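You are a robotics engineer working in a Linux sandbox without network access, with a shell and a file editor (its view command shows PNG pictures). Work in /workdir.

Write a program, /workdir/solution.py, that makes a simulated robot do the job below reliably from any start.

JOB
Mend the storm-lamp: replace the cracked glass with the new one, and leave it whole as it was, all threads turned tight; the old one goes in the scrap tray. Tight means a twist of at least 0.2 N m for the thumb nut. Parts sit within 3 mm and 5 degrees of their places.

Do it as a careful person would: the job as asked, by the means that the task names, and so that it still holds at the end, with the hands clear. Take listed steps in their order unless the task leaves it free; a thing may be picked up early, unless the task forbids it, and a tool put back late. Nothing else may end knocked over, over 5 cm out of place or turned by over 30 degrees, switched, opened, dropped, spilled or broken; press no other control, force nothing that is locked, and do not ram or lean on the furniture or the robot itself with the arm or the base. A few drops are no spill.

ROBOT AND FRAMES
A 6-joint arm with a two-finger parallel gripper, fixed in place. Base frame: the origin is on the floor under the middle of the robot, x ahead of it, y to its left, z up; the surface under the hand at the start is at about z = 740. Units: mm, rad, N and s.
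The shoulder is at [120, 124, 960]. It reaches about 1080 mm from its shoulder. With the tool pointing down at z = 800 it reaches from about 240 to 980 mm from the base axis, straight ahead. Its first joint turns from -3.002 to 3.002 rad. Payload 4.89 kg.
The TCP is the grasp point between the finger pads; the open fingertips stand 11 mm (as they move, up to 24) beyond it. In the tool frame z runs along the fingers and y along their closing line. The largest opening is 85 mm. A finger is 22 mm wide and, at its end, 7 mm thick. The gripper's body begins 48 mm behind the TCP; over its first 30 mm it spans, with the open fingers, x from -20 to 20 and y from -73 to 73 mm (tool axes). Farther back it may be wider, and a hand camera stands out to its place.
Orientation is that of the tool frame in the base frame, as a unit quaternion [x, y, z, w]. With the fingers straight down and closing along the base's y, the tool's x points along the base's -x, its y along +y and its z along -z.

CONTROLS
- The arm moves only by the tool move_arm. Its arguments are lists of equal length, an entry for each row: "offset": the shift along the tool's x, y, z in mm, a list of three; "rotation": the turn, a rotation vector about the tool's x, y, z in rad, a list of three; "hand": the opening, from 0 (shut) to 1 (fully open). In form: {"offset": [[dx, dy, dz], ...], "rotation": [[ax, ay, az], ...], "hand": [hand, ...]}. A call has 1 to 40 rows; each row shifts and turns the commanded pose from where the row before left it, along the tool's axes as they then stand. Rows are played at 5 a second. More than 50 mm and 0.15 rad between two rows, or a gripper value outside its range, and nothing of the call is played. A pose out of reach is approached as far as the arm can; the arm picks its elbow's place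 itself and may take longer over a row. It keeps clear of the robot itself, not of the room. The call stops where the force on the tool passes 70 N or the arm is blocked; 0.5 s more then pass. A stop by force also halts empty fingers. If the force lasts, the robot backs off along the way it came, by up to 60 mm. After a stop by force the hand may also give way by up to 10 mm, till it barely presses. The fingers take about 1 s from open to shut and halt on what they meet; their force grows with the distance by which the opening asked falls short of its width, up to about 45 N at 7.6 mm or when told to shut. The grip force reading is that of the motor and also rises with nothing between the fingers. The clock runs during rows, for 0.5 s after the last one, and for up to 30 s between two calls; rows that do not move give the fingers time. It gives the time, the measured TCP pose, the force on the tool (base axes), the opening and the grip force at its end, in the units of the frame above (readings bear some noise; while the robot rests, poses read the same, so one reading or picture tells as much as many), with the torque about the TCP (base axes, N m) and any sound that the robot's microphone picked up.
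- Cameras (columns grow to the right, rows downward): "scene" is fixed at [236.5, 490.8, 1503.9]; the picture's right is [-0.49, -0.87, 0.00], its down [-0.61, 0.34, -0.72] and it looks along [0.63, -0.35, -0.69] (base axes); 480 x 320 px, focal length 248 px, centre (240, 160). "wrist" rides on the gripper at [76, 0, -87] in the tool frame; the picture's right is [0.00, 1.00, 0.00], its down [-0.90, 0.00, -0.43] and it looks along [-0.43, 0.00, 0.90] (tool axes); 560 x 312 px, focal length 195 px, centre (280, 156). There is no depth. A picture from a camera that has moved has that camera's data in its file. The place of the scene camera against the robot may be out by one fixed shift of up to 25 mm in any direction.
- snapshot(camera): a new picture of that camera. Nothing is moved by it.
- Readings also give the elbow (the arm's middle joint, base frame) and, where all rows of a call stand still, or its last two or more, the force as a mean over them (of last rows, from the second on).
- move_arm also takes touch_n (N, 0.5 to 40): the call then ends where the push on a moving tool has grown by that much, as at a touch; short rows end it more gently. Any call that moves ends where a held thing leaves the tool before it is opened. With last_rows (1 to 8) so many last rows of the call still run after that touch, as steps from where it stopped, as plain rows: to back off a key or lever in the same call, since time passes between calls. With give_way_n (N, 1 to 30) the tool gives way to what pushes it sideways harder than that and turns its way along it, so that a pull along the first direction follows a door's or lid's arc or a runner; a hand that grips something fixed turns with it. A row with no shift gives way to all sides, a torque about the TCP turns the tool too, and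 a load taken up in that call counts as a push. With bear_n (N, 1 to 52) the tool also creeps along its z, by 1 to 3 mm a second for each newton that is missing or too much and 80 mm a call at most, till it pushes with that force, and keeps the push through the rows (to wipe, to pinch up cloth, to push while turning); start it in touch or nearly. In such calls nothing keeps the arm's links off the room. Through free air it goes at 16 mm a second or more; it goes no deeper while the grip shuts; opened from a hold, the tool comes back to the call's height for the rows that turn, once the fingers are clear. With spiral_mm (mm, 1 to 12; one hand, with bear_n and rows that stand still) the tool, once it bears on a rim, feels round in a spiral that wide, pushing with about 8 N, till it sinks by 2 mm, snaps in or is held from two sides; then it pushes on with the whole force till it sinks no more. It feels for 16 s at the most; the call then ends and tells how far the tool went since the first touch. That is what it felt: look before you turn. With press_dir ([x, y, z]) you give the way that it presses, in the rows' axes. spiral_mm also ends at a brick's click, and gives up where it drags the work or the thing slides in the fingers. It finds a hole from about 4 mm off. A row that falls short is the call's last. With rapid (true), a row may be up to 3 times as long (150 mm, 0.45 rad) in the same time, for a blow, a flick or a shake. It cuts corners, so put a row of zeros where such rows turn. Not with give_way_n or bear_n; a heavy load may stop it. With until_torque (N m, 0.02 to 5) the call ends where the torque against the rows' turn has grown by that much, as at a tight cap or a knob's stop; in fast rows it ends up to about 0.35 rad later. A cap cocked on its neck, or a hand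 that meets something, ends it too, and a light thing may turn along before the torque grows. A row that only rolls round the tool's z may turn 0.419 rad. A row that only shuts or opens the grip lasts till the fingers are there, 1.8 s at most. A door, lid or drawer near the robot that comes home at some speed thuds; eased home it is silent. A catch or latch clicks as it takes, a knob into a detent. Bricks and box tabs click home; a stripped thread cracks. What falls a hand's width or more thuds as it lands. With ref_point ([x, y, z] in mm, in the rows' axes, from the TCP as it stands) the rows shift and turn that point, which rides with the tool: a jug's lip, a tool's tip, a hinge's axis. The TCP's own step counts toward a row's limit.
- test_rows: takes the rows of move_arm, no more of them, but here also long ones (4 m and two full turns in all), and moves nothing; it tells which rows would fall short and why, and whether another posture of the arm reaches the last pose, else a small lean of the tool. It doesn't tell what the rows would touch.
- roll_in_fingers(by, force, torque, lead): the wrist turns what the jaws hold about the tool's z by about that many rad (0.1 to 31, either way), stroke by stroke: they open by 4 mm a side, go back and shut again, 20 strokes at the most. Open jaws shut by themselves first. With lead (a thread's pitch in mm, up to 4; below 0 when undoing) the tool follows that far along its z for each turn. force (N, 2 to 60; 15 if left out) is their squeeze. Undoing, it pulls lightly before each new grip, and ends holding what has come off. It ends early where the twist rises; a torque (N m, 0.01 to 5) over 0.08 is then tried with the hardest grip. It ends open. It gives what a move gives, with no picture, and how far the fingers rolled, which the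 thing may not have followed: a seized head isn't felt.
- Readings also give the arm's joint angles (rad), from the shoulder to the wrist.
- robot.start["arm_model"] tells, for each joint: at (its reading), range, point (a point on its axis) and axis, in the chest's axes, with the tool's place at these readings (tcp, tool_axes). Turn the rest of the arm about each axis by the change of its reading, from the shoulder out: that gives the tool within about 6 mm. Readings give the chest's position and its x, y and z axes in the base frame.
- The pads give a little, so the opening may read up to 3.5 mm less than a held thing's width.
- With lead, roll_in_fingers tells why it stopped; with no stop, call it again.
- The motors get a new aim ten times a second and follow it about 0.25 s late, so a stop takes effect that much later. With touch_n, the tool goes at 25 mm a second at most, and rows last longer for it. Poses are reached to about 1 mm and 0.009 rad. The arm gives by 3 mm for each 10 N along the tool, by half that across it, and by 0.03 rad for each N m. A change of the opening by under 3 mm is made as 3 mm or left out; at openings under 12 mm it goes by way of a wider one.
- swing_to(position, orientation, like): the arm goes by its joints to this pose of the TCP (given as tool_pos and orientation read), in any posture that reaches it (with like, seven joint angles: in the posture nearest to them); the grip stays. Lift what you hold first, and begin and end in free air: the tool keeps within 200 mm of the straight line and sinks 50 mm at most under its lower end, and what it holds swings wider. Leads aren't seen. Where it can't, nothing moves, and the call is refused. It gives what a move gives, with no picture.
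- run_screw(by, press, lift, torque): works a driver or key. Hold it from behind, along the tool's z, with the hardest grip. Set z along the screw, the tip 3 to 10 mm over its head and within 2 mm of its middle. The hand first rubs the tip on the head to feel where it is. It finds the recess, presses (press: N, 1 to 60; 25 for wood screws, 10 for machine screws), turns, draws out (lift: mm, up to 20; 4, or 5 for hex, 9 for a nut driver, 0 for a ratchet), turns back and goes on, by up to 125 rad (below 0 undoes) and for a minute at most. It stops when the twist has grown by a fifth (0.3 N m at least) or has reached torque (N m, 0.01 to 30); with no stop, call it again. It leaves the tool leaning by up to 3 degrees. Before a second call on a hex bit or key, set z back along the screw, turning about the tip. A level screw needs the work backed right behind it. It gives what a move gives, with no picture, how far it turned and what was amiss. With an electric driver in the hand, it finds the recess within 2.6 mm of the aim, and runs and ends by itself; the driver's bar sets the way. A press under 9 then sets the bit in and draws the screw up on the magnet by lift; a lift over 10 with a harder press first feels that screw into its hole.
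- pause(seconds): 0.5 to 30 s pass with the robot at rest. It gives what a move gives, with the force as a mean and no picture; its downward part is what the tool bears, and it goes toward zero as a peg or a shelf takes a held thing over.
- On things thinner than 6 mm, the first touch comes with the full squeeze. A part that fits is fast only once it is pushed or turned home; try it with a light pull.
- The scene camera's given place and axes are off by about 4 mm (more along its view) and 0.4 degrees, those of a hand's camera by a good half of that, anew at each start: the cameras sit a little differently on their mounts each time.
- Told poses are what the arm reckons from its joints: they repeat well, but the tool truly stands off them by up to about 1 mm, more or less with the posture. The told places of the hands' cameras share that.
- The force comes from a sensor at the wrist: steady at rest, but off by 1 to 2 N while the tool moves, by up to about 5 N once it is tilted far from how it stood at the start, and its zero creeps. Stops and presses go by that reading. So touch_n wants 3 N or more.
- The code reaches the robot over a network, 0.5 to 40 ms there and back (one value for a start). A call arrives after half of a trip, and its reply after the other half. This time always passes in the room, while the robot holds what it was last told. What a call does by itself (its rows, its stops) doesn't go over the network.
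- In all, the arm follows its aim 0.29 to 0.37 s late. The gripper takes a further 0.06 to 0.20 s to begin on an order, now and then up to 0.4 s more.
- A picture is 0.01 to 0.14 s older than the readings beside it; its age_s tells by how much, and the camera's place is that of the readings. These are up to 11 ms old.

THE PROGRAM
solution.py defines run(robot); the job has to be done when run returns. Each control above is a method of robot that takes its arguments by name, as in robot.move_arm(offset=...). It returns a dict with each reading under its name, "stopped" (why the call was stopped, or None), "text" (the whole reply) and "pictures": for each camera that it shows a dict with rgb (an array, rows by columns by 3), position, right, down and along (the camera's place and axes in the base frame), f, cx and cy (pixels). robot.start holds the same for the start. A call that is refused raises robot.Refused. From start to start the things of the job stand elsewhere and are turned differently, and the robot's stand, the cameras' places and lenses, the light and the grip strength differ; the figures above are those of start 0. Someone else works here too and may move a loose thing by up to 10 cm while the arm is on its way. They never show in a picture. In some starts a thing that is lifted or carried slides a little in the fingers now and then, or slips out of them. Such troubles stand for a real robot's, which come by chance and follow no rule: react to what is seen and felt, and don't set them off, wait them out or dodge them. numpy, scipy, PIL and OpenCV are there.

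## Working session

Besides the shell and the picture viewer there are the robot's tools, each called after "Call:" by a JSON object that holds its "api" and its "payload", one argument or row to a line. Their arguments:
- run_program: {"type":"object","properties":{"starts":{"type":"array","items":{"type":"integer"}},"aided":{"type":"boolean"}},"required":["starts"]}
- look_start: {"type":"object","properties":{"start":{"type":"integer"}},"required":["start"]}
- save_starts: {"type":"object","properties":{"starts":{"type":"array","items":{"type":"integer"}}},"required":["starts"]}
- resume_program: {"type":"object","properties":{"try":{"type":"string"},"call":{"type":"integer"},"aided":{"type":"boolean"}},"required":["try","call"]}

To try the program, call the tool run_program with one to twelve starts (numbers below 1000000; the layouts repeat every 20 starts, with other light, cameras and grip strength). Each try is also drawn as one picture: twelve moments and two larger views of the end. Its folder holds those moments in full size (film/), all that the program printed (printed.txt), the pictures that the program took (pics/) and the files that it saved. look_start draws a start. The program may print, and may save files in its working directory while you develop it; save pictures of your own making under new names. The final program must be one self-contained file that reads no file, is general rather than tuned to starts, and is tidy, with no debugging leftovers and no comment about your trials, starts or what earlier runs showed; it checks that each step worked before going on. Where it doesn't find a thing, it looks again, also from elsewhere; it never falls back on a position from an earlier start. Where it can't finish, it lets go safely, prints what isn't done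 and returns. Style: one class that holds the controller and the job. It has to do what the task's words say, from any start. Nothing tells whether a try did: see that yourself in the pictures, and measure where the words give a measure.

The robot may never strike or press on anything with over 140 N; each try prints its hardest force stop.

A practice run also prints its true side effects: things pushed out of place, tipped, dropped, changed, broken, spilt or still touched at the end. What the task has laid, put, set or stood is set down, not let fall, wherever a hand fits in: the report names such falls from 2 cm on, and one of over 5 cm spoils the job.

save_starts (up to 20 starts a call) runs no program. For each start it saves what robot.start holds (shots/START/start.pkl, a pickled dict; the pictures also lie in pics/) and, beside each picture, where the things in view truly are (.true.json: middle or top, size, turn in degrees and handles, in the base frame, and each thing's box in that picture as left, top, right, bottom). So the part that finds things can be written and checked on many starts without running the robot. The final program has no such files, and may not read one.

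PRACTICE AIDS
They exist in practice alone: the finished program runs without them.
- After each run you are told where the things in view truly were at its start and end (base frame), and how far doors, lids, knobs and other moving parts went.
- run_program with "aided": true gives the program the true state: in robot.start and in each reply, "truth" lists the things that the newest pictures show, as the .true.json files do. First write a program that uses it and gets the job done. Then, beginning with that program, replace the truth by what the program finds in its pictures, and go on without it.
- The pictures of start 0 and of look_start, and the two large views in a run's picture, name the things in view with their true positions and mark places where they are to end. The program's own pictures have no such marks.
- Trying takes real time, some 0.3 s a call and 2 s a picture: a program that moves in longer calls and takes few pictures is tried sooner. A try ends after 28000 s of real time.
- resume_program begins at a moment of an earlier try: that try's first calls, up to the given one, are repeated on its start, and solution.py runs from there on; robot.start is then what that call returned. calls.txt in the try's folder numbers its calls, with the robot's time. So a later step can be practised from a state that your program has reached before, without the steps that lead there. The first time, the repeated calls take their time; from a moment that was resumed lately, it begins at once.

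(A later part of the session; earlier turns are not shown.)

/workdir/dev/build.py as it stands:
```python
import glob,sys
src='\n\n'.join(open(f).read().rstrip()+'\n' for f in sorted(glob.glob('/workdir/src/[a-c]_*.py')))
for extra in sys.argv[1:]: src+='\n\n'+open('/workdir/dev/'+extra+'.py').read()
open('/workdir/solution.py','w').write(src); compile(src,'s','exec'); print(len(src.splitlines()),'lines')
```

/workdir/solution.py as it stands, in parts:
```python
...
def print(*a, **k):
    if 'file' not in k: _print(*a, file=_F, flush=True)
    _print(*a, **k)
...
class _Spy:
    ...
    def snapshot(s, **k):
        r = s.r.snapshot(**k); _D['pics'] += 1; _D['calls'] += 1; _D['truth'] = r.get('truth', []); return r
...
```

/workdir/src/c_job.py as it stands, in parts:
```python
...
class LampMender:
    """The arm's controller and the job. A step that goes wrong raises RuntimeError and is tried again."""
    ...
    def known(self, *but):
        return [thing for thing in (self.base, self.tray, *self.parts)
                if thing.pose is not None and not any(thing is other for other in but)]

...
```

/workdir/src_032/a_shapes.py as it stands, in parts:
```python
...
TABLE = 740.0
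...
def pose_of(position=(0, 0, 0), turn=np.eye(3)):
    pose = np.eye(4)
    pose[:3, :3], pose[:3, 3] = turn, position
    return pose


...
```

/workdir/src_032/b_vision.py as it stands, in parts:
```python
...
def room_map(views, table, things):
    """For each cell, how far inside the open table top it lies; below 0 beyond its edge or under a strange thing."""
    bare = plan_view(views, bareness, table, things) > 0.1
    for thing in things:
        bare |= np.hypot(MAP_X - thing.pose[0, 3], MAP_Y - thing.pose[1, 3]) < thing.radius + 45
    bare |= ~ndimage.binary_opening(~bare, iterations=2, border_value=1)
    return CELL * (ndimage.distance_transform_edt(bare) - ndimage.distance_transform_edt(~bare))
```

```bash
cd /workdir && sed -n 254,263p runs/043_start3/log.txt | cut -c1-150; sed -n 296,312p runs/043_start3/log.txt | cut -c1-150;  sed -n 256,269p runs/043_start11/log.txt | cut -c1-150; python dev/build.py log
```

```text
  754 c411 p92   grip first nut o26.8 g46.6 F[-0.6, -2.0, 1.2] 
  757 c412 p92   turn_nut first nut True by 5.70 z146.65 roll 1.07 T-0.19 F[-1.2, 0.1, 1.2] 
  758 c413 p92   turn_nut first nut False by 0.05 z146.65 roll 1.09 T0.18 F[-1.0, -0.8, 2.0] 
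  758 c414 p92   turn_nut first nut False by 0.05 z146.64 roll 1.14 T0.23 F[-0.2, -0.5, 1.0] 
  759 c415 p92   turn_nut first nut False by 0.05 z146.64 roll 1.19 T0.28 F[-0.5, -0.9, 0.7] 
  760 c416 p92   turn_nut first nut False by 0.05 z146.63 roll 1.24 T0.34 F[-0.4, -0.1, 0.7] 
  761 c417 p92   turn_nut first nut False by 0.05 z146.62 roll 1.29 T0.39 F[-0.3, -0.1, 1.1] 
  773 c424 p94   fit_lamp n2 (599.9 259.6 740.0 h-90.0 l0.0) err[-0.1 -0.4 -0. ] y-90.0 t0 [0.9, 0.9]
  773 c424 p94   sits first nut True (-60.2 0.1 143.9 h-0.5 l0.9) err[-0.1 -0.4 -0. ] y141.0 t0 [0.87]
  773 c424 p94  > screw_on second nut
  872 c478 p105   locate second nut True (600.6 199.1 887.0 h-89.7 l0.0) err[-0.4  0.1  1. ] y179.0 t0 [0.76, 0.76]
  874 c479 p105   feel False (601.6 199.7 914.6 h112.7 l179.9) F[-0.1, -0.2, 1.0] 
  875 c481 p106   fit_lamp n1 (600.8 258.9 740.0 h-89.7 l0.0) err[ 0.8 -0.1 -0. ] y-89.0 t0 [0.71, 0.73]
  875 c481 p106   locate second nut True (600.6 199.1 887.0 h-89.7 l0.0) err[-0.4  0.1  1. ] y179.0 t0 [0.71, 0.73]
  880 c483 p106   grip second nut o26.5 g47.1 F[-0.2, 0.1, 0.9] 
  883 c484 p106   turn_nut second nut False by 5.70 z146.09 roll 2.85 T0.03 F[1.1, 2.0, 0.6] 
  889 c487 p106   grip second nut o25.9 g46.8 F[-0.3, 0.5, 0.7] 
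  893 c488 p106   turn_nut second nut False by 5.70 z145.18 roll 2.85 T0.01 F[0.7, 2.6, 3.6] 
  901 c492 p106   grip second nut o26.5 g46.8 F[-0.2, -0.6, 0.6] 
  904 c493 p106   turn_nut second nut True by 4.93 z144.58 roll 0.97 T-0.25 F[0.4, -1.4, 0.5] 
  905 c494 p106   turn_nut second nut False by 0.05 z144.57 roll 0.99 T0.28 F[0.4, -0.3, 0.0] 
  906 c495 p106   turn_nut second nut False by 0.05 z144.57 roll 1.04 T0.31 F[1.4, -0.5, 0.5] 
  906 c496 p106   turn_nut second nut False by 0.05 z144.56 roll 1.09 T0.36 F[-0.6, -1.0, 0.6] 
  918 c503 p108   fit_lamp n2 (600.3 258.7 740.0 h-89.7 l0.0) err[ 0.3 -0.3 -0. ] y-89.0 t0 [0.9, 0.89]
  918 c503 p108   sits second nut True (59.7 -0.1 144.2 h-1.1 l0.8) err[-0.4 -0.3  0. ] y21.0 t0 [0.79]
  918 c503 p108  > inspect
  925 c507 p110   fit_lamp n2 (600.0 258.9 740.0 h-89.7 l0.0) err[-0.  -0.1 -0. ] y-89.0 t0 [0.8, 0.81]
  687 c386 p92   turn_nut first nut False by 5.70 z148.18 roll 2.85 T0.04 F[1.6, -4.8, 0.0] 
  693 c389 p92   grip first nut o26.3 g35.6 F[0.1, -2.6, -0.4] 
  697 c390 p92   turn_nut first nut False by 5.71 z147.27 roll 2.86 T0.04 F[-1.4, -4.5, 0.0] 
  705 c395 p92   grip first nut o25.9 g35.9 F[0.1, -3.2, -0.1] 
  708 c396 p92   turn_nut first nut False by 5.70 z146.37 roll 2.86 T0.03 F[-1.5, -3.4, 2.1] 
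  716 c400 p92   grip first nut o26.3 g35.8 F[0.0, -1.7, -0.8] 
  719 c401 p92   turn_nut first nut True by 5.70 z145.77 roll 0.91 T-0.27 F[-1.8, -0.3, 0.6] 
  720 c402 p92   turn_nut first nut False by 0.05 z145.76 roll 0.94 T0.31 F[-1.3, -0.3, -0.7] 
  721 c403 p92   turn_nut first nut False by 0.05 z145.76 roll 0.99 T0.35 F[-1.0, -1.4, -0.8] 
  721 c404 p92   turn_nut first nut False by 0.05 z145.75 roll 1.04 T0.37 F[-0.9, -0.5, -0.5] 
  724 c406 p92   route n2 top 944 min 10.6 hood
  732 c411 p94   fit_lamp n2 (597.9 310.3 740.0 h-90.1 l0.0) err[-1.1  0.3  0. ] y-90.0 t0 [0.88, 0.89]
  732 c411 p94   sits first nut True (-60.3 0.2 143.5 h-0.3 l0.5) err[-1.1  0.3 -0. ] y130.0 t0 [0.86]
  732 c411 p94  > screw_on second nut
1544 lines
```

Call:
{"api": "resume_program", "payload": {
  "try": "038_start458811",
  "call": 91
}}

```text
start 458811: the program ran to its end; ended at 829 s after 358 calls; force stops 0; side effects: none; picture: runs/044_start458811/film.png
truly, at the start (base frame, mm): new glass middle [593.0, 180.0, 790.0], turned 94.0 degrees; storm-lamp hood middle [600.0, 310.0, 899.0], turned -90.0 degrees; thumb nut middle [600.0, 370.0, 893.0], turned -90.0 degrees; thumb nut middle [600.0, 250.0, 893.0], turned -90.0 degrees; cracked glass middle [600.0, 310.0, 830.0], turned -90.0 degrees; scrap tray top [721.0, 546.0, 744.0], turned -111.0 degrees
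truly, at the end (base frame, mm): new glass middle [607.0, 310.0, 830.0], turned 114.0 degrees; storm-lamp hood middle [607.0, 311.0, 899.0], turned -95.0 degrees; thumb nut middle [416.0, 549.0, 749.0], turned -149.0 degrees; thumb nut middle [602.0, 251.0, 893.0], turned 0.0 degrees; cracked glass middle [725.0, 547.0, 794.0], turned -111.0 degrees; scrap tray top [721.0, 546.0, 744.0], turned -111.0 degrees; storm-lamp base middle [607.0, 310.0, 818.0], turned -95.0 degrees; scrap tray middle [721.0, 546.0, 755.0], turned -111.0 degrees; leaflet middle [895.0, 60.0, 873.0], turned -94.0 degrees
Setback (take off the first nut): the fingers missed the first nut.
Setback (take off the first nut): the fingers cannot get at the first nut.
Setback (take off the first nut): the fingers cannot get at the first nut.
Setback (take off the first nut): the fingers cannot get at the first nut.
Setback (take off the first nut): the fingers cannot get at the first nut.
Setback (take off the first nut): the fingers cannot get at the first nut.
Setback (take off the first nut): the fingers cannot get at the first nut.
Setback (take off the first nut): the fingers cannot get at the first nut.
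Setback (screw the first nut tight): the fingers cannot get at the first nut.
Setback (screw the first nut tight): the fingers cannot get at the first nut.
Setback (screw the first nut tight): the fingers cannot get at the first nut.
Setback (screw the first nut tight): the fingers cannot get at the first nut.
Setback (screw the first nut tight): the fingers cannot get at the first nut.
Setback (screw the first nut tight): the fingers cannot get at the first nut.
Setback (screw the first nut tight): the fingers cannot get at the first nut.
Setback (screw the first nut tight): the fingers cannot get at the first nut.
Setback (check the lamp): the first nut is not in its place.
Setback (check the lamp): the first nut is not in its place.
Setback (check the lamp): the first nut is not in its place.
Setback (check the lamp): the first nut is not in its place.
Setback (check the lamp): the first nut is not in its place.
Setback (check the lamp): the first nut is not in its place.
Setback (check the lamp): the first nut is not in its place.
Setback (check the lamp): the first nut is not in its place.
Not done: take off the first nut; screw the first nut tight; check the lamp.
```

```bash
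cd /workdir && head -45 runs/044_start458811/log.txt | cut -c1-220; ls runs/044_start458811 runs/044_start458811/pics | head -70
```

```text
  183 c0 p0  > find_lamp
  196 c8 p4   fit_lamp n3 (606.2 313.7 740.0 h-93.9 l0.0) [0.75, 0.76]
  213 c16 p8   fit_lamp n4 (606.7 310.8 740.0 h-94.0 l0.0) [0.69, 0.69]
  213 c16 p8  > find_rest
  217 c18 p9   find_tray (725.0 545.0 740.0 h68.8 l0.0) 
  217 c18 p9   > search new glass
  229 c24 p12    examine new glass True at [605.9 167.1 790. ] (593.0 179.6 740.0 h-121.6 l0.0) [0.73, 0.74, 0.73, 0.74, 0.75, 0.74, 0.73, 0.73, 0.73, 0.73]
  229 c24 p12  > take_off first nut
  240 c28 p14   fit_lamp n2 (606.2 310.8 740.0 h-94.4 l0.0) [0.68, 0.68]
  240 c28 p14   choose_grip first nut 0.0 (610.8 370.6 912.0 h-94.4 l180.0) roll -1.10 in part (-0.0 -0.0 28.0 h-0.0 l180.0) 
  246 c31 p15   fit_lamp n1 (606.4 310.8 740.0 h-94.4 l0.0) [0.68, 0.67]
  246 c31 p15   locate first nut True (610.8 370.6 884.0 h-94.4 l0.0) [0.68, 0.67]
  248 c32 p15   feel False (611.0 370.8 910.7 h-94.2 l179.8) F[0.4, 0.0, 0.4] 
  248 c33 p16   fit_lamp n1 (606.6 310.7 740.0 h-94.4 l0.0) [0.5, 0.5]
  248 c33 p16   locate first nut True (610.8 370.6 884.0 h-94.4 l0.0) [0.5, 0.5]
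Setback (take off the first nut): the fingers missed the first nut.
  254 c36 p16  > recover
  257 c38 p16  > take_off first nut
  257 c38 p16   > find_again first nut
  270 c44 p18    fit_lamp n2 (606.5 310.9 740.0 h-94.4 l0.0) [0.94, 0.94]
  270 c44 p18    sits first nut False (-59.0 -2.1 149.3 h0.0 l0.1) [0.07]
  270 c44 p18    sits first nut False (-58.8 0.7 144.6 h0.5 l0.1) [0.09]
  270 c44 p18    sits first nut False (-58.7 0.9 144.3 h0.3 l0.1) [0.1]
  270 c44 p18    > search first nut
  275 c46 p19     route n4 top 1017 min 10.2 room
  279 c48 p20     route n2 top 828 min 9.9 room
  284 c50 p21     examine first nut True at [422.8 545.5 749. ] (415.9 549.0 758.0 h126.2 l180.0) [0.9, 0.89, 0.71, 0.72, 0.35, 0.37, 0.8, 0.81, 0.37, 0.37]
Setback (take off the first nut): the fingers cannot get at the first nut.
  284 c50 p21  > recover
  288 c52 p21  > take_off first nut
Setback (take off the first nut): the fingers cannot get at the first nut.
  288 c52 p21  > recover
  291 c54 p21  > take_off first nut
Setback (take off the first nut): the fingers cannot get at the first nut.
  291 c54 p21  > recover
  294 c56 p21  > take_off first nut
Setback (take off the first nut): the fingers cannot get at the first nut.
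  294 c56 p21  > recover
  297 c58 p21  > take_off first nut
Setback (take off the first nut): the fingers cannot get at the first nut.
  297 c58 p21  > recover
  300 c60 p21  > take_off first nut
Setback (take off the first nut): the fingers cannot get at the first nut.
  300 c60 p21  > recover
  303 c62 p21  > take_off first nut
runs/044_start458811:
calls.txt
film
film.png
log.pkl
log.txt
pics
printed.txt
solution.py

runs/044_start458811/pics:
117_scene.json
117_scene.png
120_wrist.json
120_wrist.png
123_wrist.json
123_wrist.png
125_wrist.json
125_wrist.png
127_wrist.json
127_wrist.png
129_wrist.json
129_wrist.png
132_wrist.json
132_wrist.png
134_wrist.json
134_wrist.png
136_wrist.json
136_wrist.png
139_wrist.json
139_wrist.png
141_wrist.json
141_wrist.png
143_wrist.json
143_wrist.png
146_wrist.json
146_wrist.png
148_wrist.json
148_wrist.png
151_wrist.json
151_wrist.png
154_wrist.json
154_wrist.png
164_wrist.json
164_wrist.png
166_wrist.json
166_wrist.png
168_wrist.json
168_wrist.png
171_wrist.json
171_wrist.png
173_wrist.json
173_wrist.png
190_wrist.json
190_wrist.png
193_wrist.json
193_wrist.png
196_wrist.json
196_wrist.png
198_wrist.json
198_wrist.png
241_wrist.json
241_wrist.png
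246_wrist.json
246_wrist.png
251_wrist.json
251_wrist.png
253_wrist.json
253_wrist.png
256_wrist.json
```

View /workdir/runs/044_start458811/film.png

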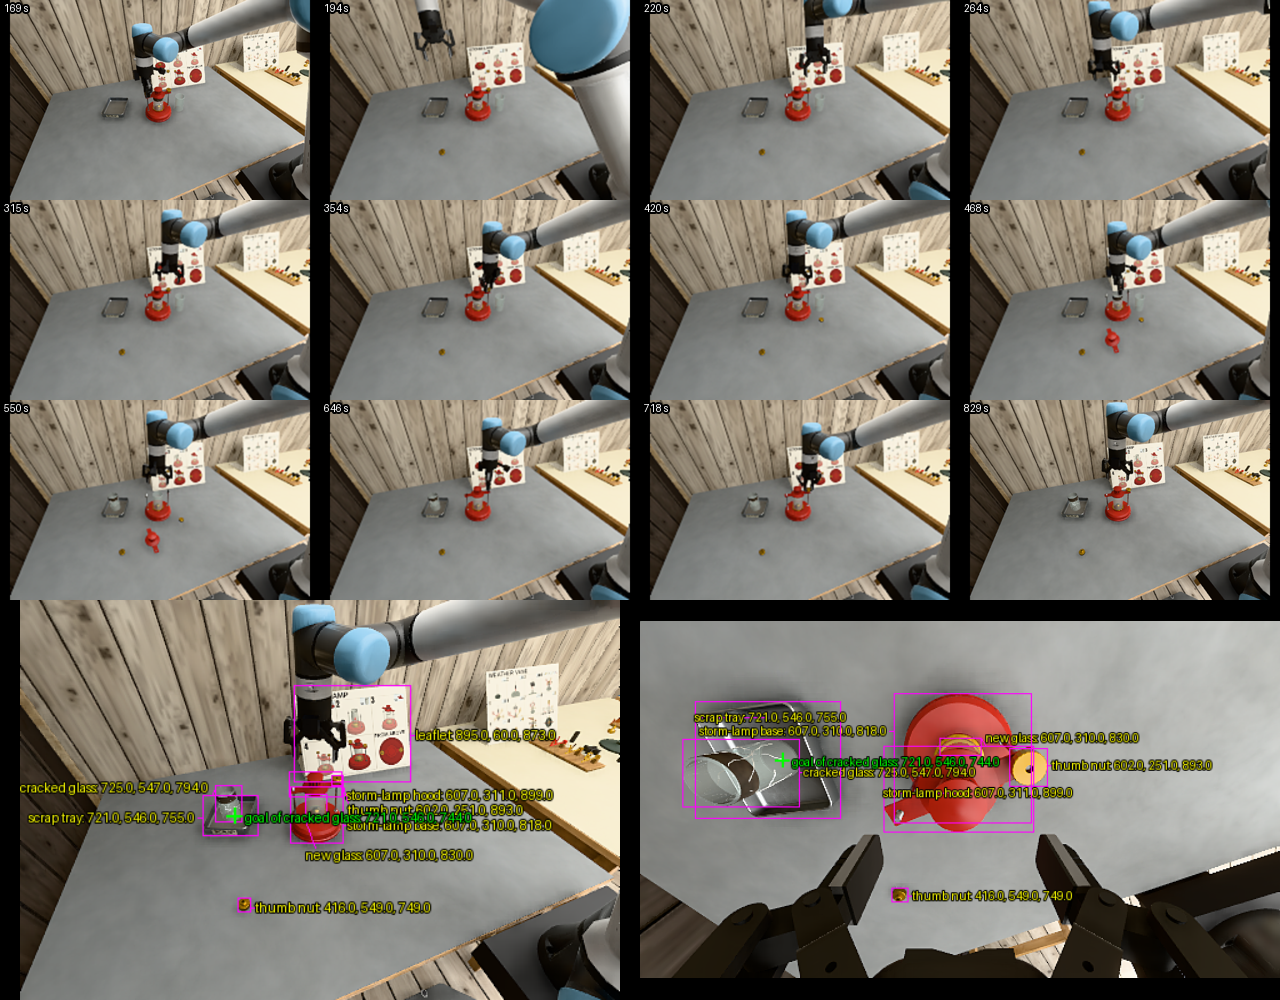

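```bash
cd /workdir && cat src/b_vision.py
```

```text
# ------------------------------------------------------------------ pictures

CLEAR_EDGE = {"red": 0.12, "brass": 0.10, "blue": 0.12, "tint": 0.008, "sooty": 0.008, "light": 0.014}
CLEAR_PATCH = {"red": 0.25, "brass": 0.20, "tint": 0.014, "sooty": 0.014}


def blurred(image, sigma):
    return cv2.GaussianBlur(image, (0, 0), sigma)


def grown(mask, pixels):
    disc = cv2.getStructuringElement(cv2.MORPH_ELLIPSE, (2 * pixels + 1, 2 * pixels + 1))
    return cv2.dilate(mask.astype(np.uint8), disc) > 0


def smooth_regions(rgb):
    """Labels of the picture's evenly coloured, roughly grey regions."""
    logs = np.log(blurred(rgb.astype(np.float32), 1.1) + 8)
    light = logs.mean(axis=2)
    detail = np.abs(light - blurred(light, 1.6))
    sharp = detail > max(0.016, 5 * np.median(detail))
    return ndimage.label(~grown(sharp | (np.ptp(logs, axis=2) > 0.4), 1))[0]


def table_colour(rgb):
    """The colour of the largest smooth region that is neither black nor glaring."""
    regions = smooth_regions(rgb)
    regions[(rgb.mean(axis=2) < 60) | (rgb.mean(axis=2) > 215)] = 0
    sizes = np.bincount(regions.ravel())
    sizes[0] = 0
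    return np.median(rgb[regions == sizes.argmax()], axis=0).astype(np.float32)


def read_picture(picture, grey):
    """A view: the camera's pose and, balanced on the table's grey, a map for each thing that the eye goes by."""
    rgb = picture["rgb"].astype(np.float32) / grey
    red, green, blue = np.moveaxis(blurred(rgb, 0.6), 2, 0)
    logs = np.log(blurred(rgb, 1.2) + 0.03)
    regions = smooth_regions(picture["rgb"])
    greyish = (np.ptp(logs, axis=2) < 0.16) & (logs[..., 1] > -0.7) & (picture["rgb"].max(axis=2) < 250)
    plain = greyish & (logs[..., 1] < 0.45)
    sizes = np.bincount(regions[plain], minlength=regions.max() + 1)
    sizes[0] = 0
    table = (sizes > 5000)[regions] & plain
    tint = logs @ np.float32([-0.7, 1.0, -0.3])
    usual = np.median(tint[table]) if table.any() else np.float32(0)
    around = ndimage.median_filter(np.where(table, blurred(tint, 3), usual)[4::8, 4::8], 17)
    tint = np.where(greyish, np.clip(tint - cv2.resize(around, tint.shape[::-1]), -0.02, 0.07), np.float32(0))
    soot = ((abs(logs[..., 1] + 1) < 0.65) & (abs(logs[..., 0] - logs[..., 2] - 0.45) < 0.3)
            & grown(ndimage.binary_opening(tint > 0.02, iterations=3), 32))
    cues = {"red": red - green - 0.4 * np.maximum(green - blue, 0), "brass": green - blue, "blue": blue ** 1.2,
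            "tint": tint, "sooty": np.maximum(tint, 0.06 * blurred(soot.astype(np.float32), 1.2) - 0.02),
            "light": np.log(blurred(rgb.mean(axis=2), 0.6) + 0.03)}
    told = pose_of(picture["position"], np.column_stack([picture[axis] for axis in ("right", "down", "along")]))
    return SimpleNamespace(told=told, camera=told, focal=picture["f"], centre=np.array([picture["cx"], picture["cy"]]),
                           cues=cues, table=table, hand=np.zeros(table.shape, bool))


def project(view, points):
    """Pixel positions and depths of points."""
    local = (points - view.camera[:3, 3]) @ view.camera[:3, :3]
    depth = np.maximum(local[..., 2], 5.0)
    return view.focal * local[..., :2] / depth[..., None] + view.centre - 0.5, depth


def ray_through(view, pixel):
    return view.camera[:3, :3] @ np.append((np.asarray(pixel) + 0.5 - view.centre) / view.focal, 1)


def point_at_height(view, pixel, height):
    ray = ray_through(view, pixel)
    return view.camera[:3, 3] + ray * (height - view.camera[2, 3]) / min(ray[2], -0.05)


def sampled(image, pixels, outside=0):
    """A map's values at a 2-d array of pixel positions."""
    pixels = np.clip(pixels, -1e4, 1e4).astype(np.float32)
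    return cv2.remap(image.astype(np.float32), pixels, None, cv2.INTER_LINEAR, borderValue=outside)


def painted(view, placed):
    """For each pixel, the index of the (piece, pose) that is seen there, the list running from low to high."""
    labels = np.full(view.table.shape, -1, np.int16)
    for index, (part, pose) in enumerate(placed):
        pixels, depth = project(view, carried(pose, part.points))
        if depth.min() > 5 and np.abs(pixels).max() < 1e4:
            cv2.fillConvexPoly(labels, cv2.convexHull((pixels * 16).astype(np.int32)), index, cv2.LINE_8, 4)
    return labels


def covered(view, things):
    return painted(view, [(part, thing.pose) for thing in things for part in thing.pieces]) >= 0


# ------------------------------------------------------------------ fitting models to pictures

STANDING = (15, 15, 0, 0, 0, 0.2)
ANYHOW = (15, 15, 15, 0.3, 0.3, 0.3)


def outline(view, part, pose, spacing=2.5):
    """Points along a piece's outline (in its own frame), their pixels and the outward normals."""
    pixels, depth = project(view, carried(pose, part.points))
    if depth.min() <= 5:
        return np.zeros((0, 3)), np.zeros((0, 2)), np.zeros((0, 2))
    corners = cv2.convexHull(pixels.astype(np.float32), returnPoints=False)[:, 0]
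    ahead = np.roll(corners, -1)
    sides = pixels[ahead] - pixels[corners]
    lengths = np.linalg.norm(sides, axis=1) + 1e-9
    ends = np.cumsum(lengths)
    stations = np.arange(0, ends[-1], max(spacing, ends[-1] / 150))
    side = np.searchsorted(ends, stations, side="right")
    share = 1 - (ends[side] - stations) / lengths[side]
    points = part.points[corners[side]] + share[:, None] * (part.points[ahead[side]] - part.points[corners[side]])
    normals = np.c_[sides[side, 1], -sides[side, 0]] / lengths[side, None]
    return points, project(view, carried(pose, points))[0], normals


def cue_between(inner, outer):
    """The map that shows the border between two stuffs, and whether it falls (+1) or rises (-1) outwards."""
    if inner in ("rim", "mouth"):
        return ("light", 1 if inner == "rim" else -1) if outer != "hand" else None
    if inner in ("tint", "sooty"):
        return (inner, 1) if outer in ("table", "tray") else None
    if (inner, outer) == ("brass", "table"):
        return "blue", -1
    if {inner, outer} <= {"red", "brass", "steel", "hole", "table", "tray"}:
        for colour in ("brass", "red"):
            if (inner == colour) != (outer == colour):
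                return colour, 1 if inner == colour else -1
    return None


def stacked(view, things):
    """(piece, pose, thing) for all that a view from above may show, from low to high."""
    placed = []
    for thing in things:
        eye = carried(inverse(thing.pose), view.camera[:3, 3])
        for part in thing.pieces:
            if part.faces is not None:
                top = carried(thing.pose, part.points)[:, 2].max()
            if part.faces is not None or part.facing * (eye[2] - part.points[0, 2]) >= 0:
                placed.append((top, len(placed), (part, thing.pose, thing)))
    return [entry for _, _, entry in sorted(placed)]


def expected_edges(view, thing, others):
    """The parts of a thing's outline that ought to show in a view: (cue, sign, points, normals) for each."""
    placed = stacked(view, [thing] + others)
    labels = painted(view, [entry[:2] for entry in placed])
    labels[view.hand] = len(placed)
    labels = np.pad(labels[2:-2, 2:-2], 2, constant_values=len(placed))
    stuffs = [entry[0].stuff for entry in placed] + ["hand", "table"]
    own = np.array([entry[2] is thing for entry in placed] + [False, False])

    def label_at(pixels):
        columns, rows = np.clip(np.rint(pixels), 0, np.array(labels.shape[::-1]) - 1).astype(int).T
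        return labels[rows, columns]

    edges = []
    for index, (part, pose, _) in enumerate(placed):
        if not own[index] or part.stuff == "vague":
            continue
        points, pixels, normals = outline(view, part, pose)
        inner, outer = label_at(pixels - 1.2 * normals), label_at(pixels + 2.5 * normals)
        see_through = part.stuff in ("tint", "sooty", "rim", "mouth")
        shown = own[inner] if see_through else (inner == index) & (outer < index)
        for label in np.unique(outer[shown]):
            cue = cue_between(part.stuff, stuffs[label])
            if cue:
                chosen = shown & (outer == label)
                edges.append((*cue, points[chosen], normals[chosen]))
    return edges


def find_edges(view, cue, sign, pixels, normals, reach):
    """How far along each normal the edge lies, and how clear it is (1 and more: clear)."""
    steps = np.arange(-reach - 2, reach + 2.25, 0.5)
    line = pixels[:, None] + steps[:, None] * normals[:, None]
    across = normals[:, None, ::-1] * (1, -1)
    profile = sum(sampled(view.cues[cue], line + aside * across) for aside in (-1, 0, 1)) / 3
    response, offsets = sign * (profile[:, :-4] - profile[:, 4:]) / CLEAR_EDGE[cue], steps[2:-2]
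    peaked = (response[:, 2:-2] >= response[:, 1:-3]) & (response[:, 2:-2] >= response[:, 3:-1])
    merit = np.sqrt(np.maximum(response[:, 2:-2], 0)) * peaked * np.exp(-0.5 * (offsets[2:-2] / reach) ** 2)
    best, rows = merit.argmax(axis=1) + 2, np.arange(len(pixels))
    before, peak, after = (response[rows, best + k] for k in (-2, 0, 2))
    between = np.clip((after - before) / np.maximum(2 * (2 * peak - before - after), 1e-6), -0.5, 0.5)
    return offsets[best] + between, peak * (merit.max(axis=1) > 0)


def edge_equations(view, thing, edges, reach):
    """Misfits of the outline, their weights, and their slopes for a shift and turn of the thing and of the camera."""
    misfits, weights, slopes = [np.zeros(0)], [np.zeros(0)], [np.zeros((0, 12))]
    axes, place = view.camera[:3, :3], view.camera[:3, 3]
    for cue, sign, points, normals in edges:
        points = carried(thing.pose, points)
        pixels, depth = project(view, points)
        misfit, clarity = find_edges(view, cue, sign, pixels, normals, reach)
        if cue == "blue":
            coarser = find_edges(view, "brass", 1, pixels, normals, reach)
            misfit, clarity = np.where((clarity < 1) | (reach > 4), coarser, (misfit, clarity))
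        local = (points - place) @ axes
        pull = view.focal / depth[:, None] * np.c_[normals, -(normals * local[:, :2]).sum(axis=1) / depth]
        push = pull @ axes.T
        slopes.append(np.c_[push, np.cross(points - middle_of(thing), push), -pull, -np.cross(local, pull)])
        misfits.append(misfit)
        weights.append(np.clip(2 * clarity - 1, 0, 1) * (0.4 if cue in ("tint", "sooty") else 1.0))
    return np.concatenate(misfits), np.concatenate(weights), np.concatenate(slopes)


def fit(thing, views, others, slack, reaches=(10, 6, 4, 3, 2, 2), axes=np.eye(3), camera_slack=None):
    """Move a thing until its outline lies on the views' edges; returns the share of the outline that does.

    slack says how far it may stray along and about the three axes. With camera_slack, the camera's seat on
    the hand is corrected too.
    """
    frames = block_diag(axes, axes, np.eye(6))
    stiffness = frames / np.square(np.r_[slack, camera_slack or np.zeros(6)] + 1e-5) @ frames.T
    strayed = np.zeros(12)
    for reach in reaches:
        parts = [edge_equations(view, thing, expected_edges(view, thing, others), reach) for view in views]
        misfit, weight, slope = (np.concatenate(column) for column in zip(*parts))
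        step = np.zeros(12)
        for width in (0.6, 0.4, 0.25, 0.25):
            trust = weight / (1 + ((misfit - slope @ step) / (width * reach)) ** 2) ** 2
            step = np.linalg.solve((slope.T * trust) @ slope + stiffness,
                                   slope.T @ (trust * misfit) - stiffness @ strayed)
        strayed += step
        thing.pose = shifted(turned(thing.pose, spin(*step[3:6]), middle_of(thing)), step[:3])
        if camera_slack:
            for view in views:
                view.camera = view.camera @ pose_of(step[6:9], spin(*step[9:]))
    matched = (weight > 0.2) & (np.abs(misfit - slope @ step) < 1.0)
    return matched.sum() / max(len(matched), 25)


# ------------------------------------------------------------------ finding a part that may lie anyhow

def open_to_view(view, part, others):
    """Where a patch of a part's colour would belong neither to the hand nor to another thing."""
    placed = stacked(view, others)
    unlike = ("tray", {"red": "brass", "brass": "red"}.get(part.colour))
    telling = [entry[0].stuff in unlike for entry in placed]
    return ~grown(view.hand | ~np.array(telling + [True])[painted(view, [entry[:2] for entry in placed])], 2)


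def centroid(mask):
    return np.array([columns.sum(), rows.sum()]) / max(len(rows), 1)


def patches(view, part, others, height):
    """The patches of a part's colour and about its size, as (place at that height, pixel, mask)."""
    coloured = (view.cues[part.colour] > CLEAR_PATCH[part.colour]) & open_to_view(view, part, others)
    coloured = ndimage.binary_opening(coloured)
    labels = ndimage.label(grown(coloured, 3))[0]
    found = []
    for index in np.argsort(-np.bincount(labels.ravel())[1:])[:25] + 1:
        mask = ndimage.binary_fill_holes(coloured & (labels == index))
        place = point_at_height(view, centroid(mask), height)
        area = mask.sum() * (project(view, place)[1] / view.focal) ** 2
        if 0.15 < area / part.area < 4:
            found.append((place, centroid(mask), mask))
    return found


def meeting_point(views, pixels):
    """The point nearest to the rays through one pixel of each view, and by how much they miss it."""
    eyes = [view.camera[:3, 3] for view in views]
    rays = [unit(ray_through(view, pixel)) for view, pixel in zip(views, pixels)]
    across = [np.eye(3) - np.outer(ray, ray) for ray in rays]
    point = np.linalg.solve(sum(across), sum(flat @ eye for flat, eye in zip(across, eyes)))
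    return point, max(np.linalg.norm(flat @ (point - eye)) for flat, eye in zip(across, eyes))


def attitudes(part):
    """Turns that cover all the ways in which a part can lie."""
    for tilt in np.linspace(0, np.pi, 9):
        for swing in np.linspace(0, 2 * np.pi, max(1, round(16 * np.sin(tilt))), endpoint=False):
            for twist in np.arange(0, np.pi, 0.27) if part.has_arms else [0]:
                yield spin(z=swing) @ spin(y=tilt) @ spin(z=twist)


def identify(part, views, others, point, masks):
    """Give a part the pose that best explains its patches around a point; returns how well it does."""
    windows = [open_to_view(view, part, others) for view in views]

    def shapes(pose):
        part.pose = pose
        return [covered(view, [part]) & window for view, window in zip(views, windows)]

    def likeness(pose):
        return np.mean([np.count_nonzero(shape & mask) / np.count_nonzero(shape | mask)
                        for shape, mask in zip(shapes(pose), masks)])

    def centred(pose):
        return shifted(pose, point - meeting_point(views, [centroid(shape) for shape in shapes(pose)])[0])

    def fitted(pose, slack):
        part.pose = pose
        for _ in range(2):
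            quality = fit(part, views, others, slack, (8, 6, 4, 3, 2))
        return (quality + likeness(part.pose)) / 2 - 0.06 * (lowest(part) > TABLE + 2), part.pose

    guesses = sorted((pose_of(point - turn @ part.skin.mean(axis=0), turn) for turn in attitudes(part)), key=likeness)
    standing = max((pose_of((*point[:2], TABLE), spin(z=twist)) for twist in np.arange(0, np.pi, 0.2)), key=likeness)
    part.pose = centred(standing)
    results = [fitted(resting(part), STANDING), fitted(end_for_end(part), STANDING)]
    for guess in sorted(map(centred, guesses[-40:]), key=likeness)[-6:]:
        free = fitted(guess, ANYHOW)
        skin = carried(part.pose, part.skin)
        if lowest(part) > TABLE + 2 and any(distance_to(other, skin).min() < 6 for other in others):
            results.append(free)
        results.append(fitted(resting(part), STANDING))
    merit, part.pose = max(results, key=lambda result: result[0])
    return merit


# ------------------------------------------------------------------ maps of the table

CELL = 5.0
MAP_X, MAP_Y = np.meshgrid(np.arange(0, 1250, CELL), np.arange(-900, 1200, CELL), indexing="ij")


def map_at(plan, points):
    cells = (np.atleast_2d(points)[:, :2] - (MAP_X[0, 0], MAP_Y[0, 0])) / CELL
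    return ndimage.map_coordinates(plan, cells.T, order=1, mode="nearest")


def plan_view(views, value_of, height, hidden_by=()):
    """The mean over the views of a picture map, laid on a level plane; 0 where no view reaches."""
    total, count = np.zeros(MAP_X.shape), np.zeros(MAP_X.shape)
    for view in views:
        pixels = project(view, np.dstack([MAP_X, MAP_Y, np.full(MAP_X.shape, height)]))[0]
        seen = sampled(~grown(view.hand | covered(view, hidden_by), 4), pixels)
        total += seen * sampled(value_of(view), pixels)
        count += seen
    return total / np.maximum(count, 1)


def bareness(view):
    return np.where(view.table, 1.0, -1.0)


def matched_by(plan, shape):
    """The mean of a plan view under a shape, given as a test of x and y, for each place of the shape."""
    steps = np.arange(-160, 161, CELL)
    inside = shape(*np.meshgrid(steps, steps, indexing="ij"))
    return cv2.filter2D(plan, -1, inside / inside.sum(), borderType=cv2.BORDER_CONSTANT)


def best_place(score):
    best = np.unravel_index(score.argmax(), score.shape)
    return score[best], np.array([MAP_X[best], MAP_Y[best], 0.0])


def spot_lamp(views, table):
    """A rough pose of the base, a wide red disc with bare table around it, or None."""
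    red = plan_view(views, lambda view: view.cues["red"] > CLEAR_PATCH["red"], table + 30)
    bare = plan_view(views, lambda view: view.table, table)
    score, place = best_place(matched_by(red, lambda x, y: np.hypot(x, y) < 75)
                              * np.sqrt(matched_by(bare, lambda x, y: abs(np.hypot(x, y) - 115) < 20).clip(0)))
    return pose_of(place + table * UP) if score > 0.35 else None


def lamp_heading(views, lamp):
    """The direction in which a thumb nut shows on each side of the lamp's middle."""
    brass = plan_view(views, lambda view: view.cues["brass"] > CLEAR_PATCH["brass"], lamp[2, 3] + NUT_SEAT + 16)
    brass = matched_by(brass, lambda x, y: np.hypot(x, y) < 20)
    return max(np.arange(-np.pi / 2, np.pi / 2, 0.05),
               key=lambda yaw: map_at(brass, carried(lamp @ pose_of(turn=spin(z=yaw)),
                                                     [(x, 0, 0) for x in ROD_PLACES])).prod())


def spot_tray(views, table, hidden_by):
    """The pose of the tray, an oblong that isn't table with bare table around it, or None."""
    bare, found = plan_view(views, bareness, table + 15, hidden_by), []
    for yaw in np.arange(0, np.pi, 0.1):
        def beyond(x, y):
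            return np.maximum(abs(x * np.cos(yaw) + y * np.sin(yaw)) - 65, abs(y * np.cos(yaw) - x * np.sin(yaw)) - 75)
        score = (matched_by(bare, lambda x, y: abs(beyond(x, y) - 22) < 14)
                 - matched_by(bare, lambda x, y: abs(beyond(x, y) + 7) < 15))
        found.append((*best_place(score), yaw))
    score, place, yaw = max(found, key=lambda entry: entry[0])
    return pose_of(place + table * UP, spin(z=yaw)) if score > 1.0 else None


def room_map(views, table, things):
    """For each cell, how far inside the open table top it lies; below 0 beyond its edge or under a strange thing."""
    bare = plan_view(views, bareness, table, things) > 0.1
    for thing in things:
        bare |= np.hypot(MAP_X - thing.pose[0, 3], MAP_Y - thing.pose[1, 3]) < thing.radius + 45
    bare |= ~ndimage.binary_opening(~bare, iterations=2, border_value=1)
    return CELL * (ndimage.distance_transform_edt(bare) - ndimage.distance_transform_edt(~bare))
```

```bash
cd /workdir && cat > dev/clear.py <<'EOF'
# ---- development: the resumed survey sees the fallen nut, a whole run's survey would not
_rest0 = LampMender.find_rest
def _rest1(self):
    _rest0(self)
    self.room = room_map(self.wide_views, TABLE, self.known() + [SimpleNamespace(**vars(self.nuts[0]) | {'pose': pose_of((416, 549, 740))})])
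LampMender.find_rest = _rest1
EOF
python dev/build.py log clear
```

```text
1552 lines
```

Call:
{"api": "resume_program", "payload": {
  "try": "038_start458811",
  "call": 91
}}

```text
start 458811: the program ran to its end; ended at 1598 s after 787 calls; force stops 0; side effects: storm nut2 on the floor; picture: runs/045_start458811/film.png
truly, at the start (base frame, mm): new glass middle [593.0, 180.0, 790.0], turned 94.0 degrees; storm-lamp hood middle [600.0, 310.0, 899.0], turned -90.0 degrees; thumb nut middle [600.0, 370.0, 893.0], turned -90.0 degrees; thumb nut middle [600.0, 250.0, 893.0], turned -90.0 degrees; cracked glass middle [600.0, 310.0, 830.0], turned -90.0 degrees; scrap tray top [721.0, 546.0, 744.0], turned -111.0 degrees
truly, at the end (base frame, mm): new glass middle [606.0, 311.0, 830.0], turned 99.0 degrees; storm-lamp hood middle [606.0, 312.0, 899.0], turned -95.0 degrees; thumb nut middle [611.0, 371.0, 893.0], turned -126.0 degrees; cracked glass middle [726.0, 547.0, 794.0], turned -111.0 degrees; scrap tray top [721.0, 546.0, 744.0], turned -111.0 degrees; storm-lamp base middle [606.0, 311.0, 818.0], turned -94.0 degrees; scrap tray middle [721.0, 546.0, 755.0], turned -111.0 degrees; leaflet middle [895.0, 60.0, 873.0], turned -94.0 degrees
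Setback (take off the first nut): the fingers missed the first nut.
Setback (take off the second nut): the second nut has slipped out of the fingers.
Setback (take off the second nut): the second nut is nowhere in sight.
Setback (take off the second nut): the second nut is nowhere in sight.
Setback (take off the second nut): the second nut is nowhere in sight.
Setback (take off the second nut): the second nut is nowhere in sight.
Setback (take off the second nut): the second nut is nowhere in sight.
Setback (take off the second nut): the second nut is nowhere in sight.
Setback (take off the second nut): the second nut is nowhere in sight.
Setback (screw the second nut tight): the second nut is nowhere in sight.
Setback (screw the second nut tight): the second nut is nowhere in sight.
Setback (screw the second nut tight): the second nut is nowhere in sight.
Setback (screw the second nut tight): the second nut is nowhere in sight.
Setback (screw the second nut tight): the second nut is nowhere in sight.
Setback (screw the second nut tight): the second nut is nowhere in sight.
Setback (screw the second nut tight): the second nut is nowhere in sight.
Setback (screw the second nut tight): the second nut is nowhere in sight.
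Setback (check the lamp): the second nut is not in its place.
Setback (check the lamp): the second nut is not in its place.
Setback (check the lamp): the second nut is not in its place.
Setback (check the lamp): the second nut is not in its place.
Setback (check the lamp): the second nut is not in its place.
Setback (check the lamp): the second nut is not in its place.
Setback (check the lamp): the second nut is not in its place.
Setback (check the lamp): the second nut is not in its place.
Not done: take off the second nut; screw the second nut tight; check the lamp.
```

```bash
cd /workdir && grep -n -B14 -A22 "second nut has slipped" runs/045_start458811/log.txt | cut -c1-200; ls runs/045_start458811/film
```

```text
78-  415 c126 p35   grip second nut o26.5 g47.8 F[-0.6, 1.7, 0.8] 
79-  415 c126 p35   comes_free second nut False [-0.14, 1.21, 0.32] 
80-  418 c127 p35   turn_nut second nut False by -5.70 z148.54 roll -2.85 T-0.04 F[-0.2, 4.3, 0.8] 
81-  418 c127 p35   comes_free second nut False None 
82-  426 c131 p35   grip second nut o26.5 g48.0 F[-0.9, 2.4, 0.1] 
83-  426 c131 p35   comes_free second nut False [-0.54, 1.37, 0.17] 
84-  430 c132 p35   turn_nut second nut False by -5.70 z149.44 roll -2.85 T-0.05 F[-2.0, 0.8, 0.4] 
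85-  430 c132 p35   comes_free second nut False None 
86-  440 c138 p35   grip second nut o26.8 g47.4 F[-0.1, 1.9, 0.8] 
87-  440 c138 p35   comes_free second nut False [0.03, 1.32, 0.17] 
88-  443 c139 p35   turn_nut second nut False by -5.70 z150.00 roll -2.85 T-0.01 F[-0.1, 0.1, -0.2] 
89-  447 c141 p35   comes_free second nut True [0.41, 0.01, -0.55] 
90-  450 c143 p35   > park
91-   !! [] 451.3 [553.8, 232.2, 946.1] stopped in row 6: the held thing left the tool; th
92:Setback (take off the second nut): the second nut has slipped out of the fingers.
93-  451 c144 p35  > recover
94-  455 c146 p35  > take_off second nut
95-  455 c146 p35   > find_again second nut
96-  464 c151 p37    fit_lamp n2 (606.3 309.8 740.0 h-94.8 l0.0) [0.96, 0.96]
97-  464 c151 p37    sits second nut False (60.3 2.3 148.8 h-0.0 l0.1) [0.03]
98-  464 c151 p37    sits second nut False (60.2 1.3 146.5 h0.2 l0.1) [0.03]
99-  464 c151 p37    sits second nut False (60.6 2.8 142.7 h-0.0 l0.1) [0.05]
100-  464 c151 p37    > search second nut
101-  484 c167 p45     route n4 top 1104 min 11.8 room
102-  496 c171 p47     examine second nut False at [ 848.2 -190.7  749. ] (848.2 -190.7 740.0 h0.0 l0.0) 
103-Setback (take off the second nut): the second nut is nowhere in sight.
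104-  496 c171 p47  > recover
105-  500 c173 p47  > take_off second nut
106-  500 c173 p47   > find_again second nut
107-  510 c177 p49    fit_lamp n2 (606.4 309.8 740.0 h-94.7 l0.0) [0.96, 0.96]
108-  510 c177 p49    sits second nut False (59.9 -0.3 150.3 h-0.0 l0.0) [0.02]
109-  510 c177 p49    sits second nut False (60.6 0.6 143.6 h0.2 l0.1) [0.06]
110-  510 c177 p49    sits second nut False (60.3 0.5 143.2 h-0.2 l0.1) [0.07]
111-  510 c177 p49    > search second nut
112-  533 c194 p57     route n4 top 1103 min 11.7 room
113-  546 c199 p59     examine second nut False at [ 848.5 -191.2  749. ] (848.5 -191.2 740.0 h0.0 l0.0) 
114-Setback (take off the second nut): the second nut is nowhere in sight.
00_182s.png
01_219s.png
02_260s.png
03_327s.png
04_404s.png
05_505s.png
06_594s.png
07_739s.png
08_916s.png
09_1135s.png
10_1329s.png
11_1598s.png
```

View /workdir/runs/045_start458811/film.png

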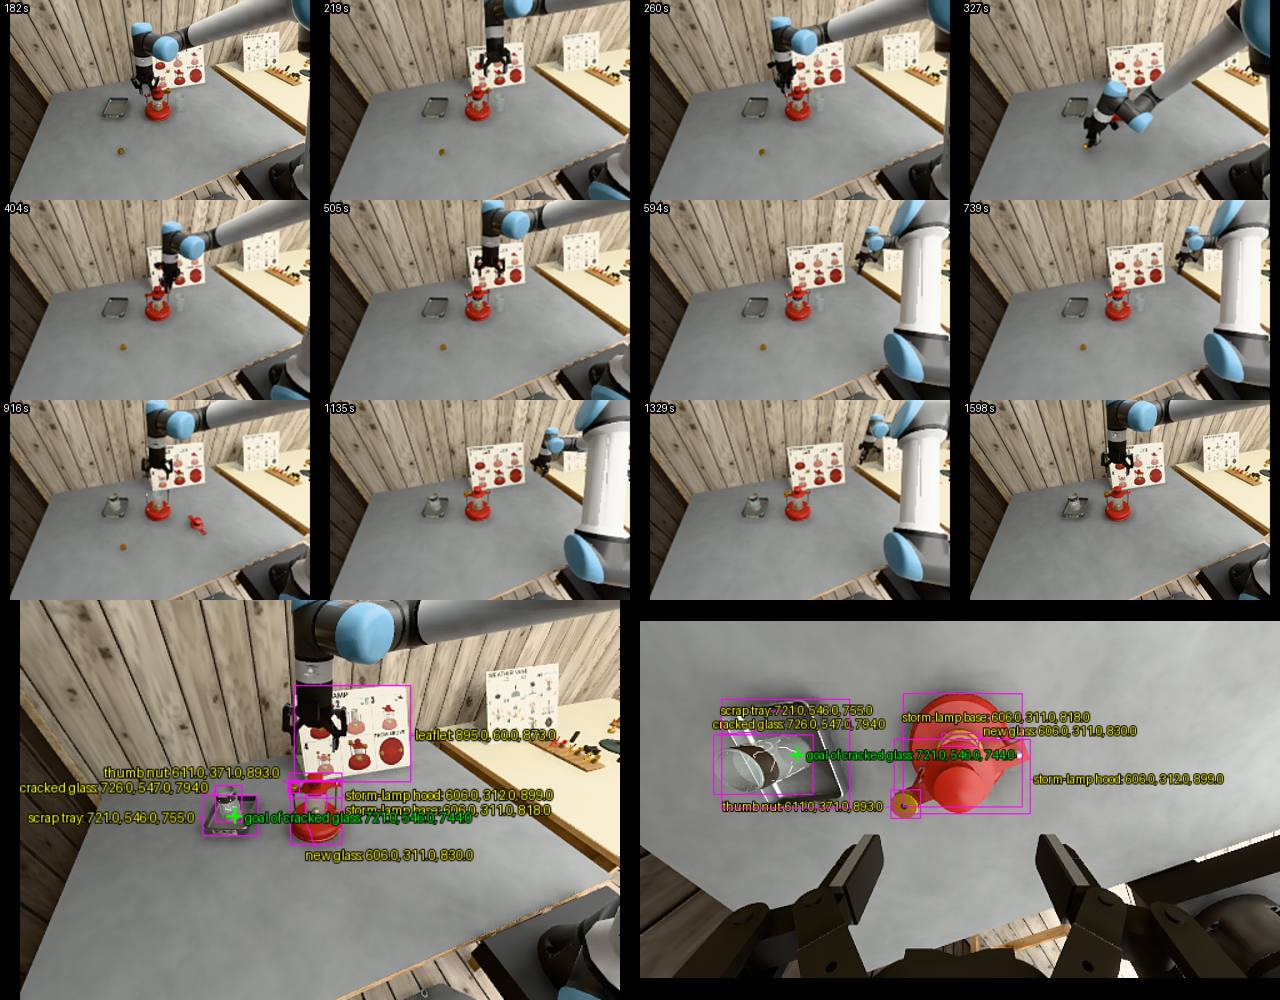

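```bash
cd /workdir && grep -n -E " 4(4[6-9]|5[0-5])\.[0-9] s" runs/045_start458811/calls.txt; cat runs/038_start152204/printed.txt | head -3; cat > dev/watch.py <<'EOF'
import time, numpy as np
def run(robot):
    t0 = robot.start['clock']; print('tool', robot.start['tool_pos'], robot.start['orientation'], robot.start.get('stopped'))
    for k in range(26):
        r = robot.snapshot(camera='scene')
        print('%.2f' % (r.get('clock', 0) - t0), [(t['centre'], t.get('tilt')) for t in r.get('truth', []) if 'nut' in t['name']])
        time.sleep(0.2)
EOF
cp dev/watch.py solution.py; ls runs | grep -E "9848|152204|12050|23060"; for d in runs/038_start152204 runs/025_start9848; do awk '{t=$2; if (NR>1) printf "%s:%.1f%s ", $1, t-p, ($4=="snapshot"?"s":""); p=t} END {print ""}' $d/calls.txt | cut -c1-1500; done
```

```text
232:232 446.9 s move_arm
233:233 448.4 s move_arm
234:234 449.5 s move_arm
235:235 451.3 s move_arm
236:236 453.6 s move_arm
237:237 454.8 s move_arm
Setback (take off the first nut): the first nut has slipped out of the fingers.
Setback (take off the first nut): the first nut is nowhere in sight.
Setback (take off the first nut): the first nut is nowhere in sight.
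025_start12050
025_start9848
026_start12050
026_start9848
027_start9848
028_start9848
029_start9848
030_start9848
032_start23060
033_start23060
034_start23060
036_start23060
037_start23060
038_start152204
2:2.6 3:0.0s 4:3.3 5:0.0s 6:1.8 7:0.0s 8:3.2 9:0.1s 10:5.7 11:0.1s 12:3.1 13:0.1s 14:5.7 15:0.1s 16:4.8 17:0.0s 18:2.7 19:0.1s 20:2.9 21:0.1s 22:6.0 23:0.0s 24:6.4 25:0.1s 26:5.7 27:0.1s 28:1.8 29:2.5 30:0.0s 31:2.2 32:0.0s 33:1.4 34:1.3 35:3.6 36:1.3 37:3.6 38:1.5 39:3.8 40:1.2 41:3.7 42:1.0 43:1.5 44:3.6 45:1.7 46:3.7 47:1.4 48:3.7 49:1.6 50:3.7 51:1.0 52:1.5 53:3.6 54:1.1 55:3.6 56:1.1 57:1.4 58:3.7 59:1.2 60:3.7 61:1.0 62:1.1 63:1.4 64:3.7 65:1.2 66:2.3 67:1.4 68:1.4 69:2.2 70:1.3 71:1.6 72:1.7 73:0.0s 74:5.8 75:0.0s 76:2.1 77:0.1s 78:4.7 79:0.0s 80:5.9 81:0.0s 82:5.9 83:0.0s 84:5.7 85:0.0s 86:5.1 87:0.0s 88:2.0 89:0.0s 90:2.4 91:0.1s 92:3.9 93:0.0s 94:3.0 95:0.0s 96:4.3 97:0.1s 98:4.6 99:0.0s 100:10.1 101:0.1s 102:3.4 103:0.1s 104:1.7 105:1.3 106:1.9 107:0.0s 108:5.8 109:0.0s 110:5.1 111:0.0s 112:4.1 113:0.0s 114:5.7 115:0.0s 116:11.1 117:0.0s 118:1.6 119:0.1s 120:2.3 121:0.1s 122:3.8 123:0.1s 124:2.6 125:0.0s 126:5.3 127:0.1s 128:5.8 129:0.0s 130:6.0 131:0.0s 132:3.5 133:0.0s 134:1.8 135:1.2 136:1.9 137:0.0s 138:5.8 139:0.1s 140:5.1 141:0.0s 142:1.9 143:0.1s 144:4.9 145:1.0 146:0.1s 147:6.0 148:0.1s 149:6.0 150:0.1s 151:2.4 152:0.0s 153:4.0 154:0.0s 155:2.8 156:0.1s 157:4.3 158:0.0s 159:4.6 160:0.1s 161:8.9 162:0.0s 163:3.5 164:0.0s 165:1.8 166:1.2 167:1.9 168:0.0s 169:5.8 170:0.1s 171:5.0 172:0.1s 173:1.9 174:0.1s 175:2.4 176:0.1s 177:2.3 178:0.1s 179:4.0 180:0.1s 181:2.7 182:0.1s 183:4.3 184:0.0s 185:4.7 186:0.0s 187:14.8 188:0.1s 189:5.8 190:0.0s 191:5.7 192:0.0s 193
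2:2.2 3:0.1s 4:2.4 5:0.0s 6:1.8 7:0.0s 8:2.0 9:0.1s 10:5.8 11:0.0s 12:3.3 13:0.0s 14:5.8 15:0.1s 16:4.2 17:0.0s 18:2.7 19:0.1s 20:2.6 21:0.0s 22:5.9 23:0.0s 24:5.8 25:0.1s 26:5.8 27:0.0s 28:1.9 29:4.2 30:0.0s 31:2.2 32:0.1s 33:2.8 34:1.5 35:3.7 36:1.4 37:3.7 38:1.1 39:1.5 40:3.7 41:1.2 42:3.7 43:1.3 44:3.7 45:1.1 46:3.8 47:1.4 48:3.8 49:1.3 50:3.7 51:1.2 52:1.3 53:3.9 54:1.3 55:3.7 56:1.1 57:1.4 58:3.7 59:1.3 60:3.7 61:1.4 62:3.7 63:1.3 64:2.3 65:1.5 66:1.1 67:5.2 68:0.1s 69:1.7 70:2.2 71:1.3 72:1.4 73:0.0s 74:1.6 75:3.2 76:0.0s 77:5.8 78:0.1s 79:1.8 80:3.2 81:0.0s 82:1.2 83:2.1 84:0.1s 85:1.4 86:1.5 87:3.8 88:1.1 89:3.7 90:1.1 91:1.1 92:1.3 93:3.9 94:1.3 95:3.7 96:1.5 97:3.8 98:1.1 99:3.7 100:1.3 101:3.7 102:1.3 103:3.8 104:1.1 105:1.5 106:3.7 107:1.1 108:3.8 109:1.1 110:1.3 111:3.7 112:1.4 113:3.7 114:1.5 115:3.7 116:1.3 117:2.3 118:1.6 119:1.1 120:1.9 121:2.3 122:1.3 123:1.6 124:1.3 125:0.0s 126:5.8 127:0.1s 128:1.9 129:0.0s 130:2.1 131:0.0s 132:1.6 133:0.1s 134:2.4 135:0.0s 136:3.7 137:0.1s 138:2.6 139:0.0s 140:5.2 141:1.1 142:0.0s 143:5.7 144:0.0s 145:5.0 146:0.0s 147:4.5 148:0.0s 149:6.3 150:0.0s 151:3.3 152:0.0s 153:1.8 154:1.4 155:2.1 156:0.0s 157:5.8 158:0.1s 159:5.3 160:0.1s 161:5.3 162:0.1s 163:5.6 164:0.1s 165:4.4 166:0.1s 167:1.8 168:0.1s 169:2.4 170:0.0s 171:3.7 172:0.1s 173:2.6 174:0.0s 175:2.5 176:0.0s 177:4.5 178:0.0s 179:6.4 180:0.1s 181:3.3 182:0.0s 183:1.8 184:1.3 185:2.2 186:0.0s 187:5.8 188:0.1s 189:5.2 190:0.1s 191:2.2 192:0.0s 193:2.1 194:0.0s 195:2.4 
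```

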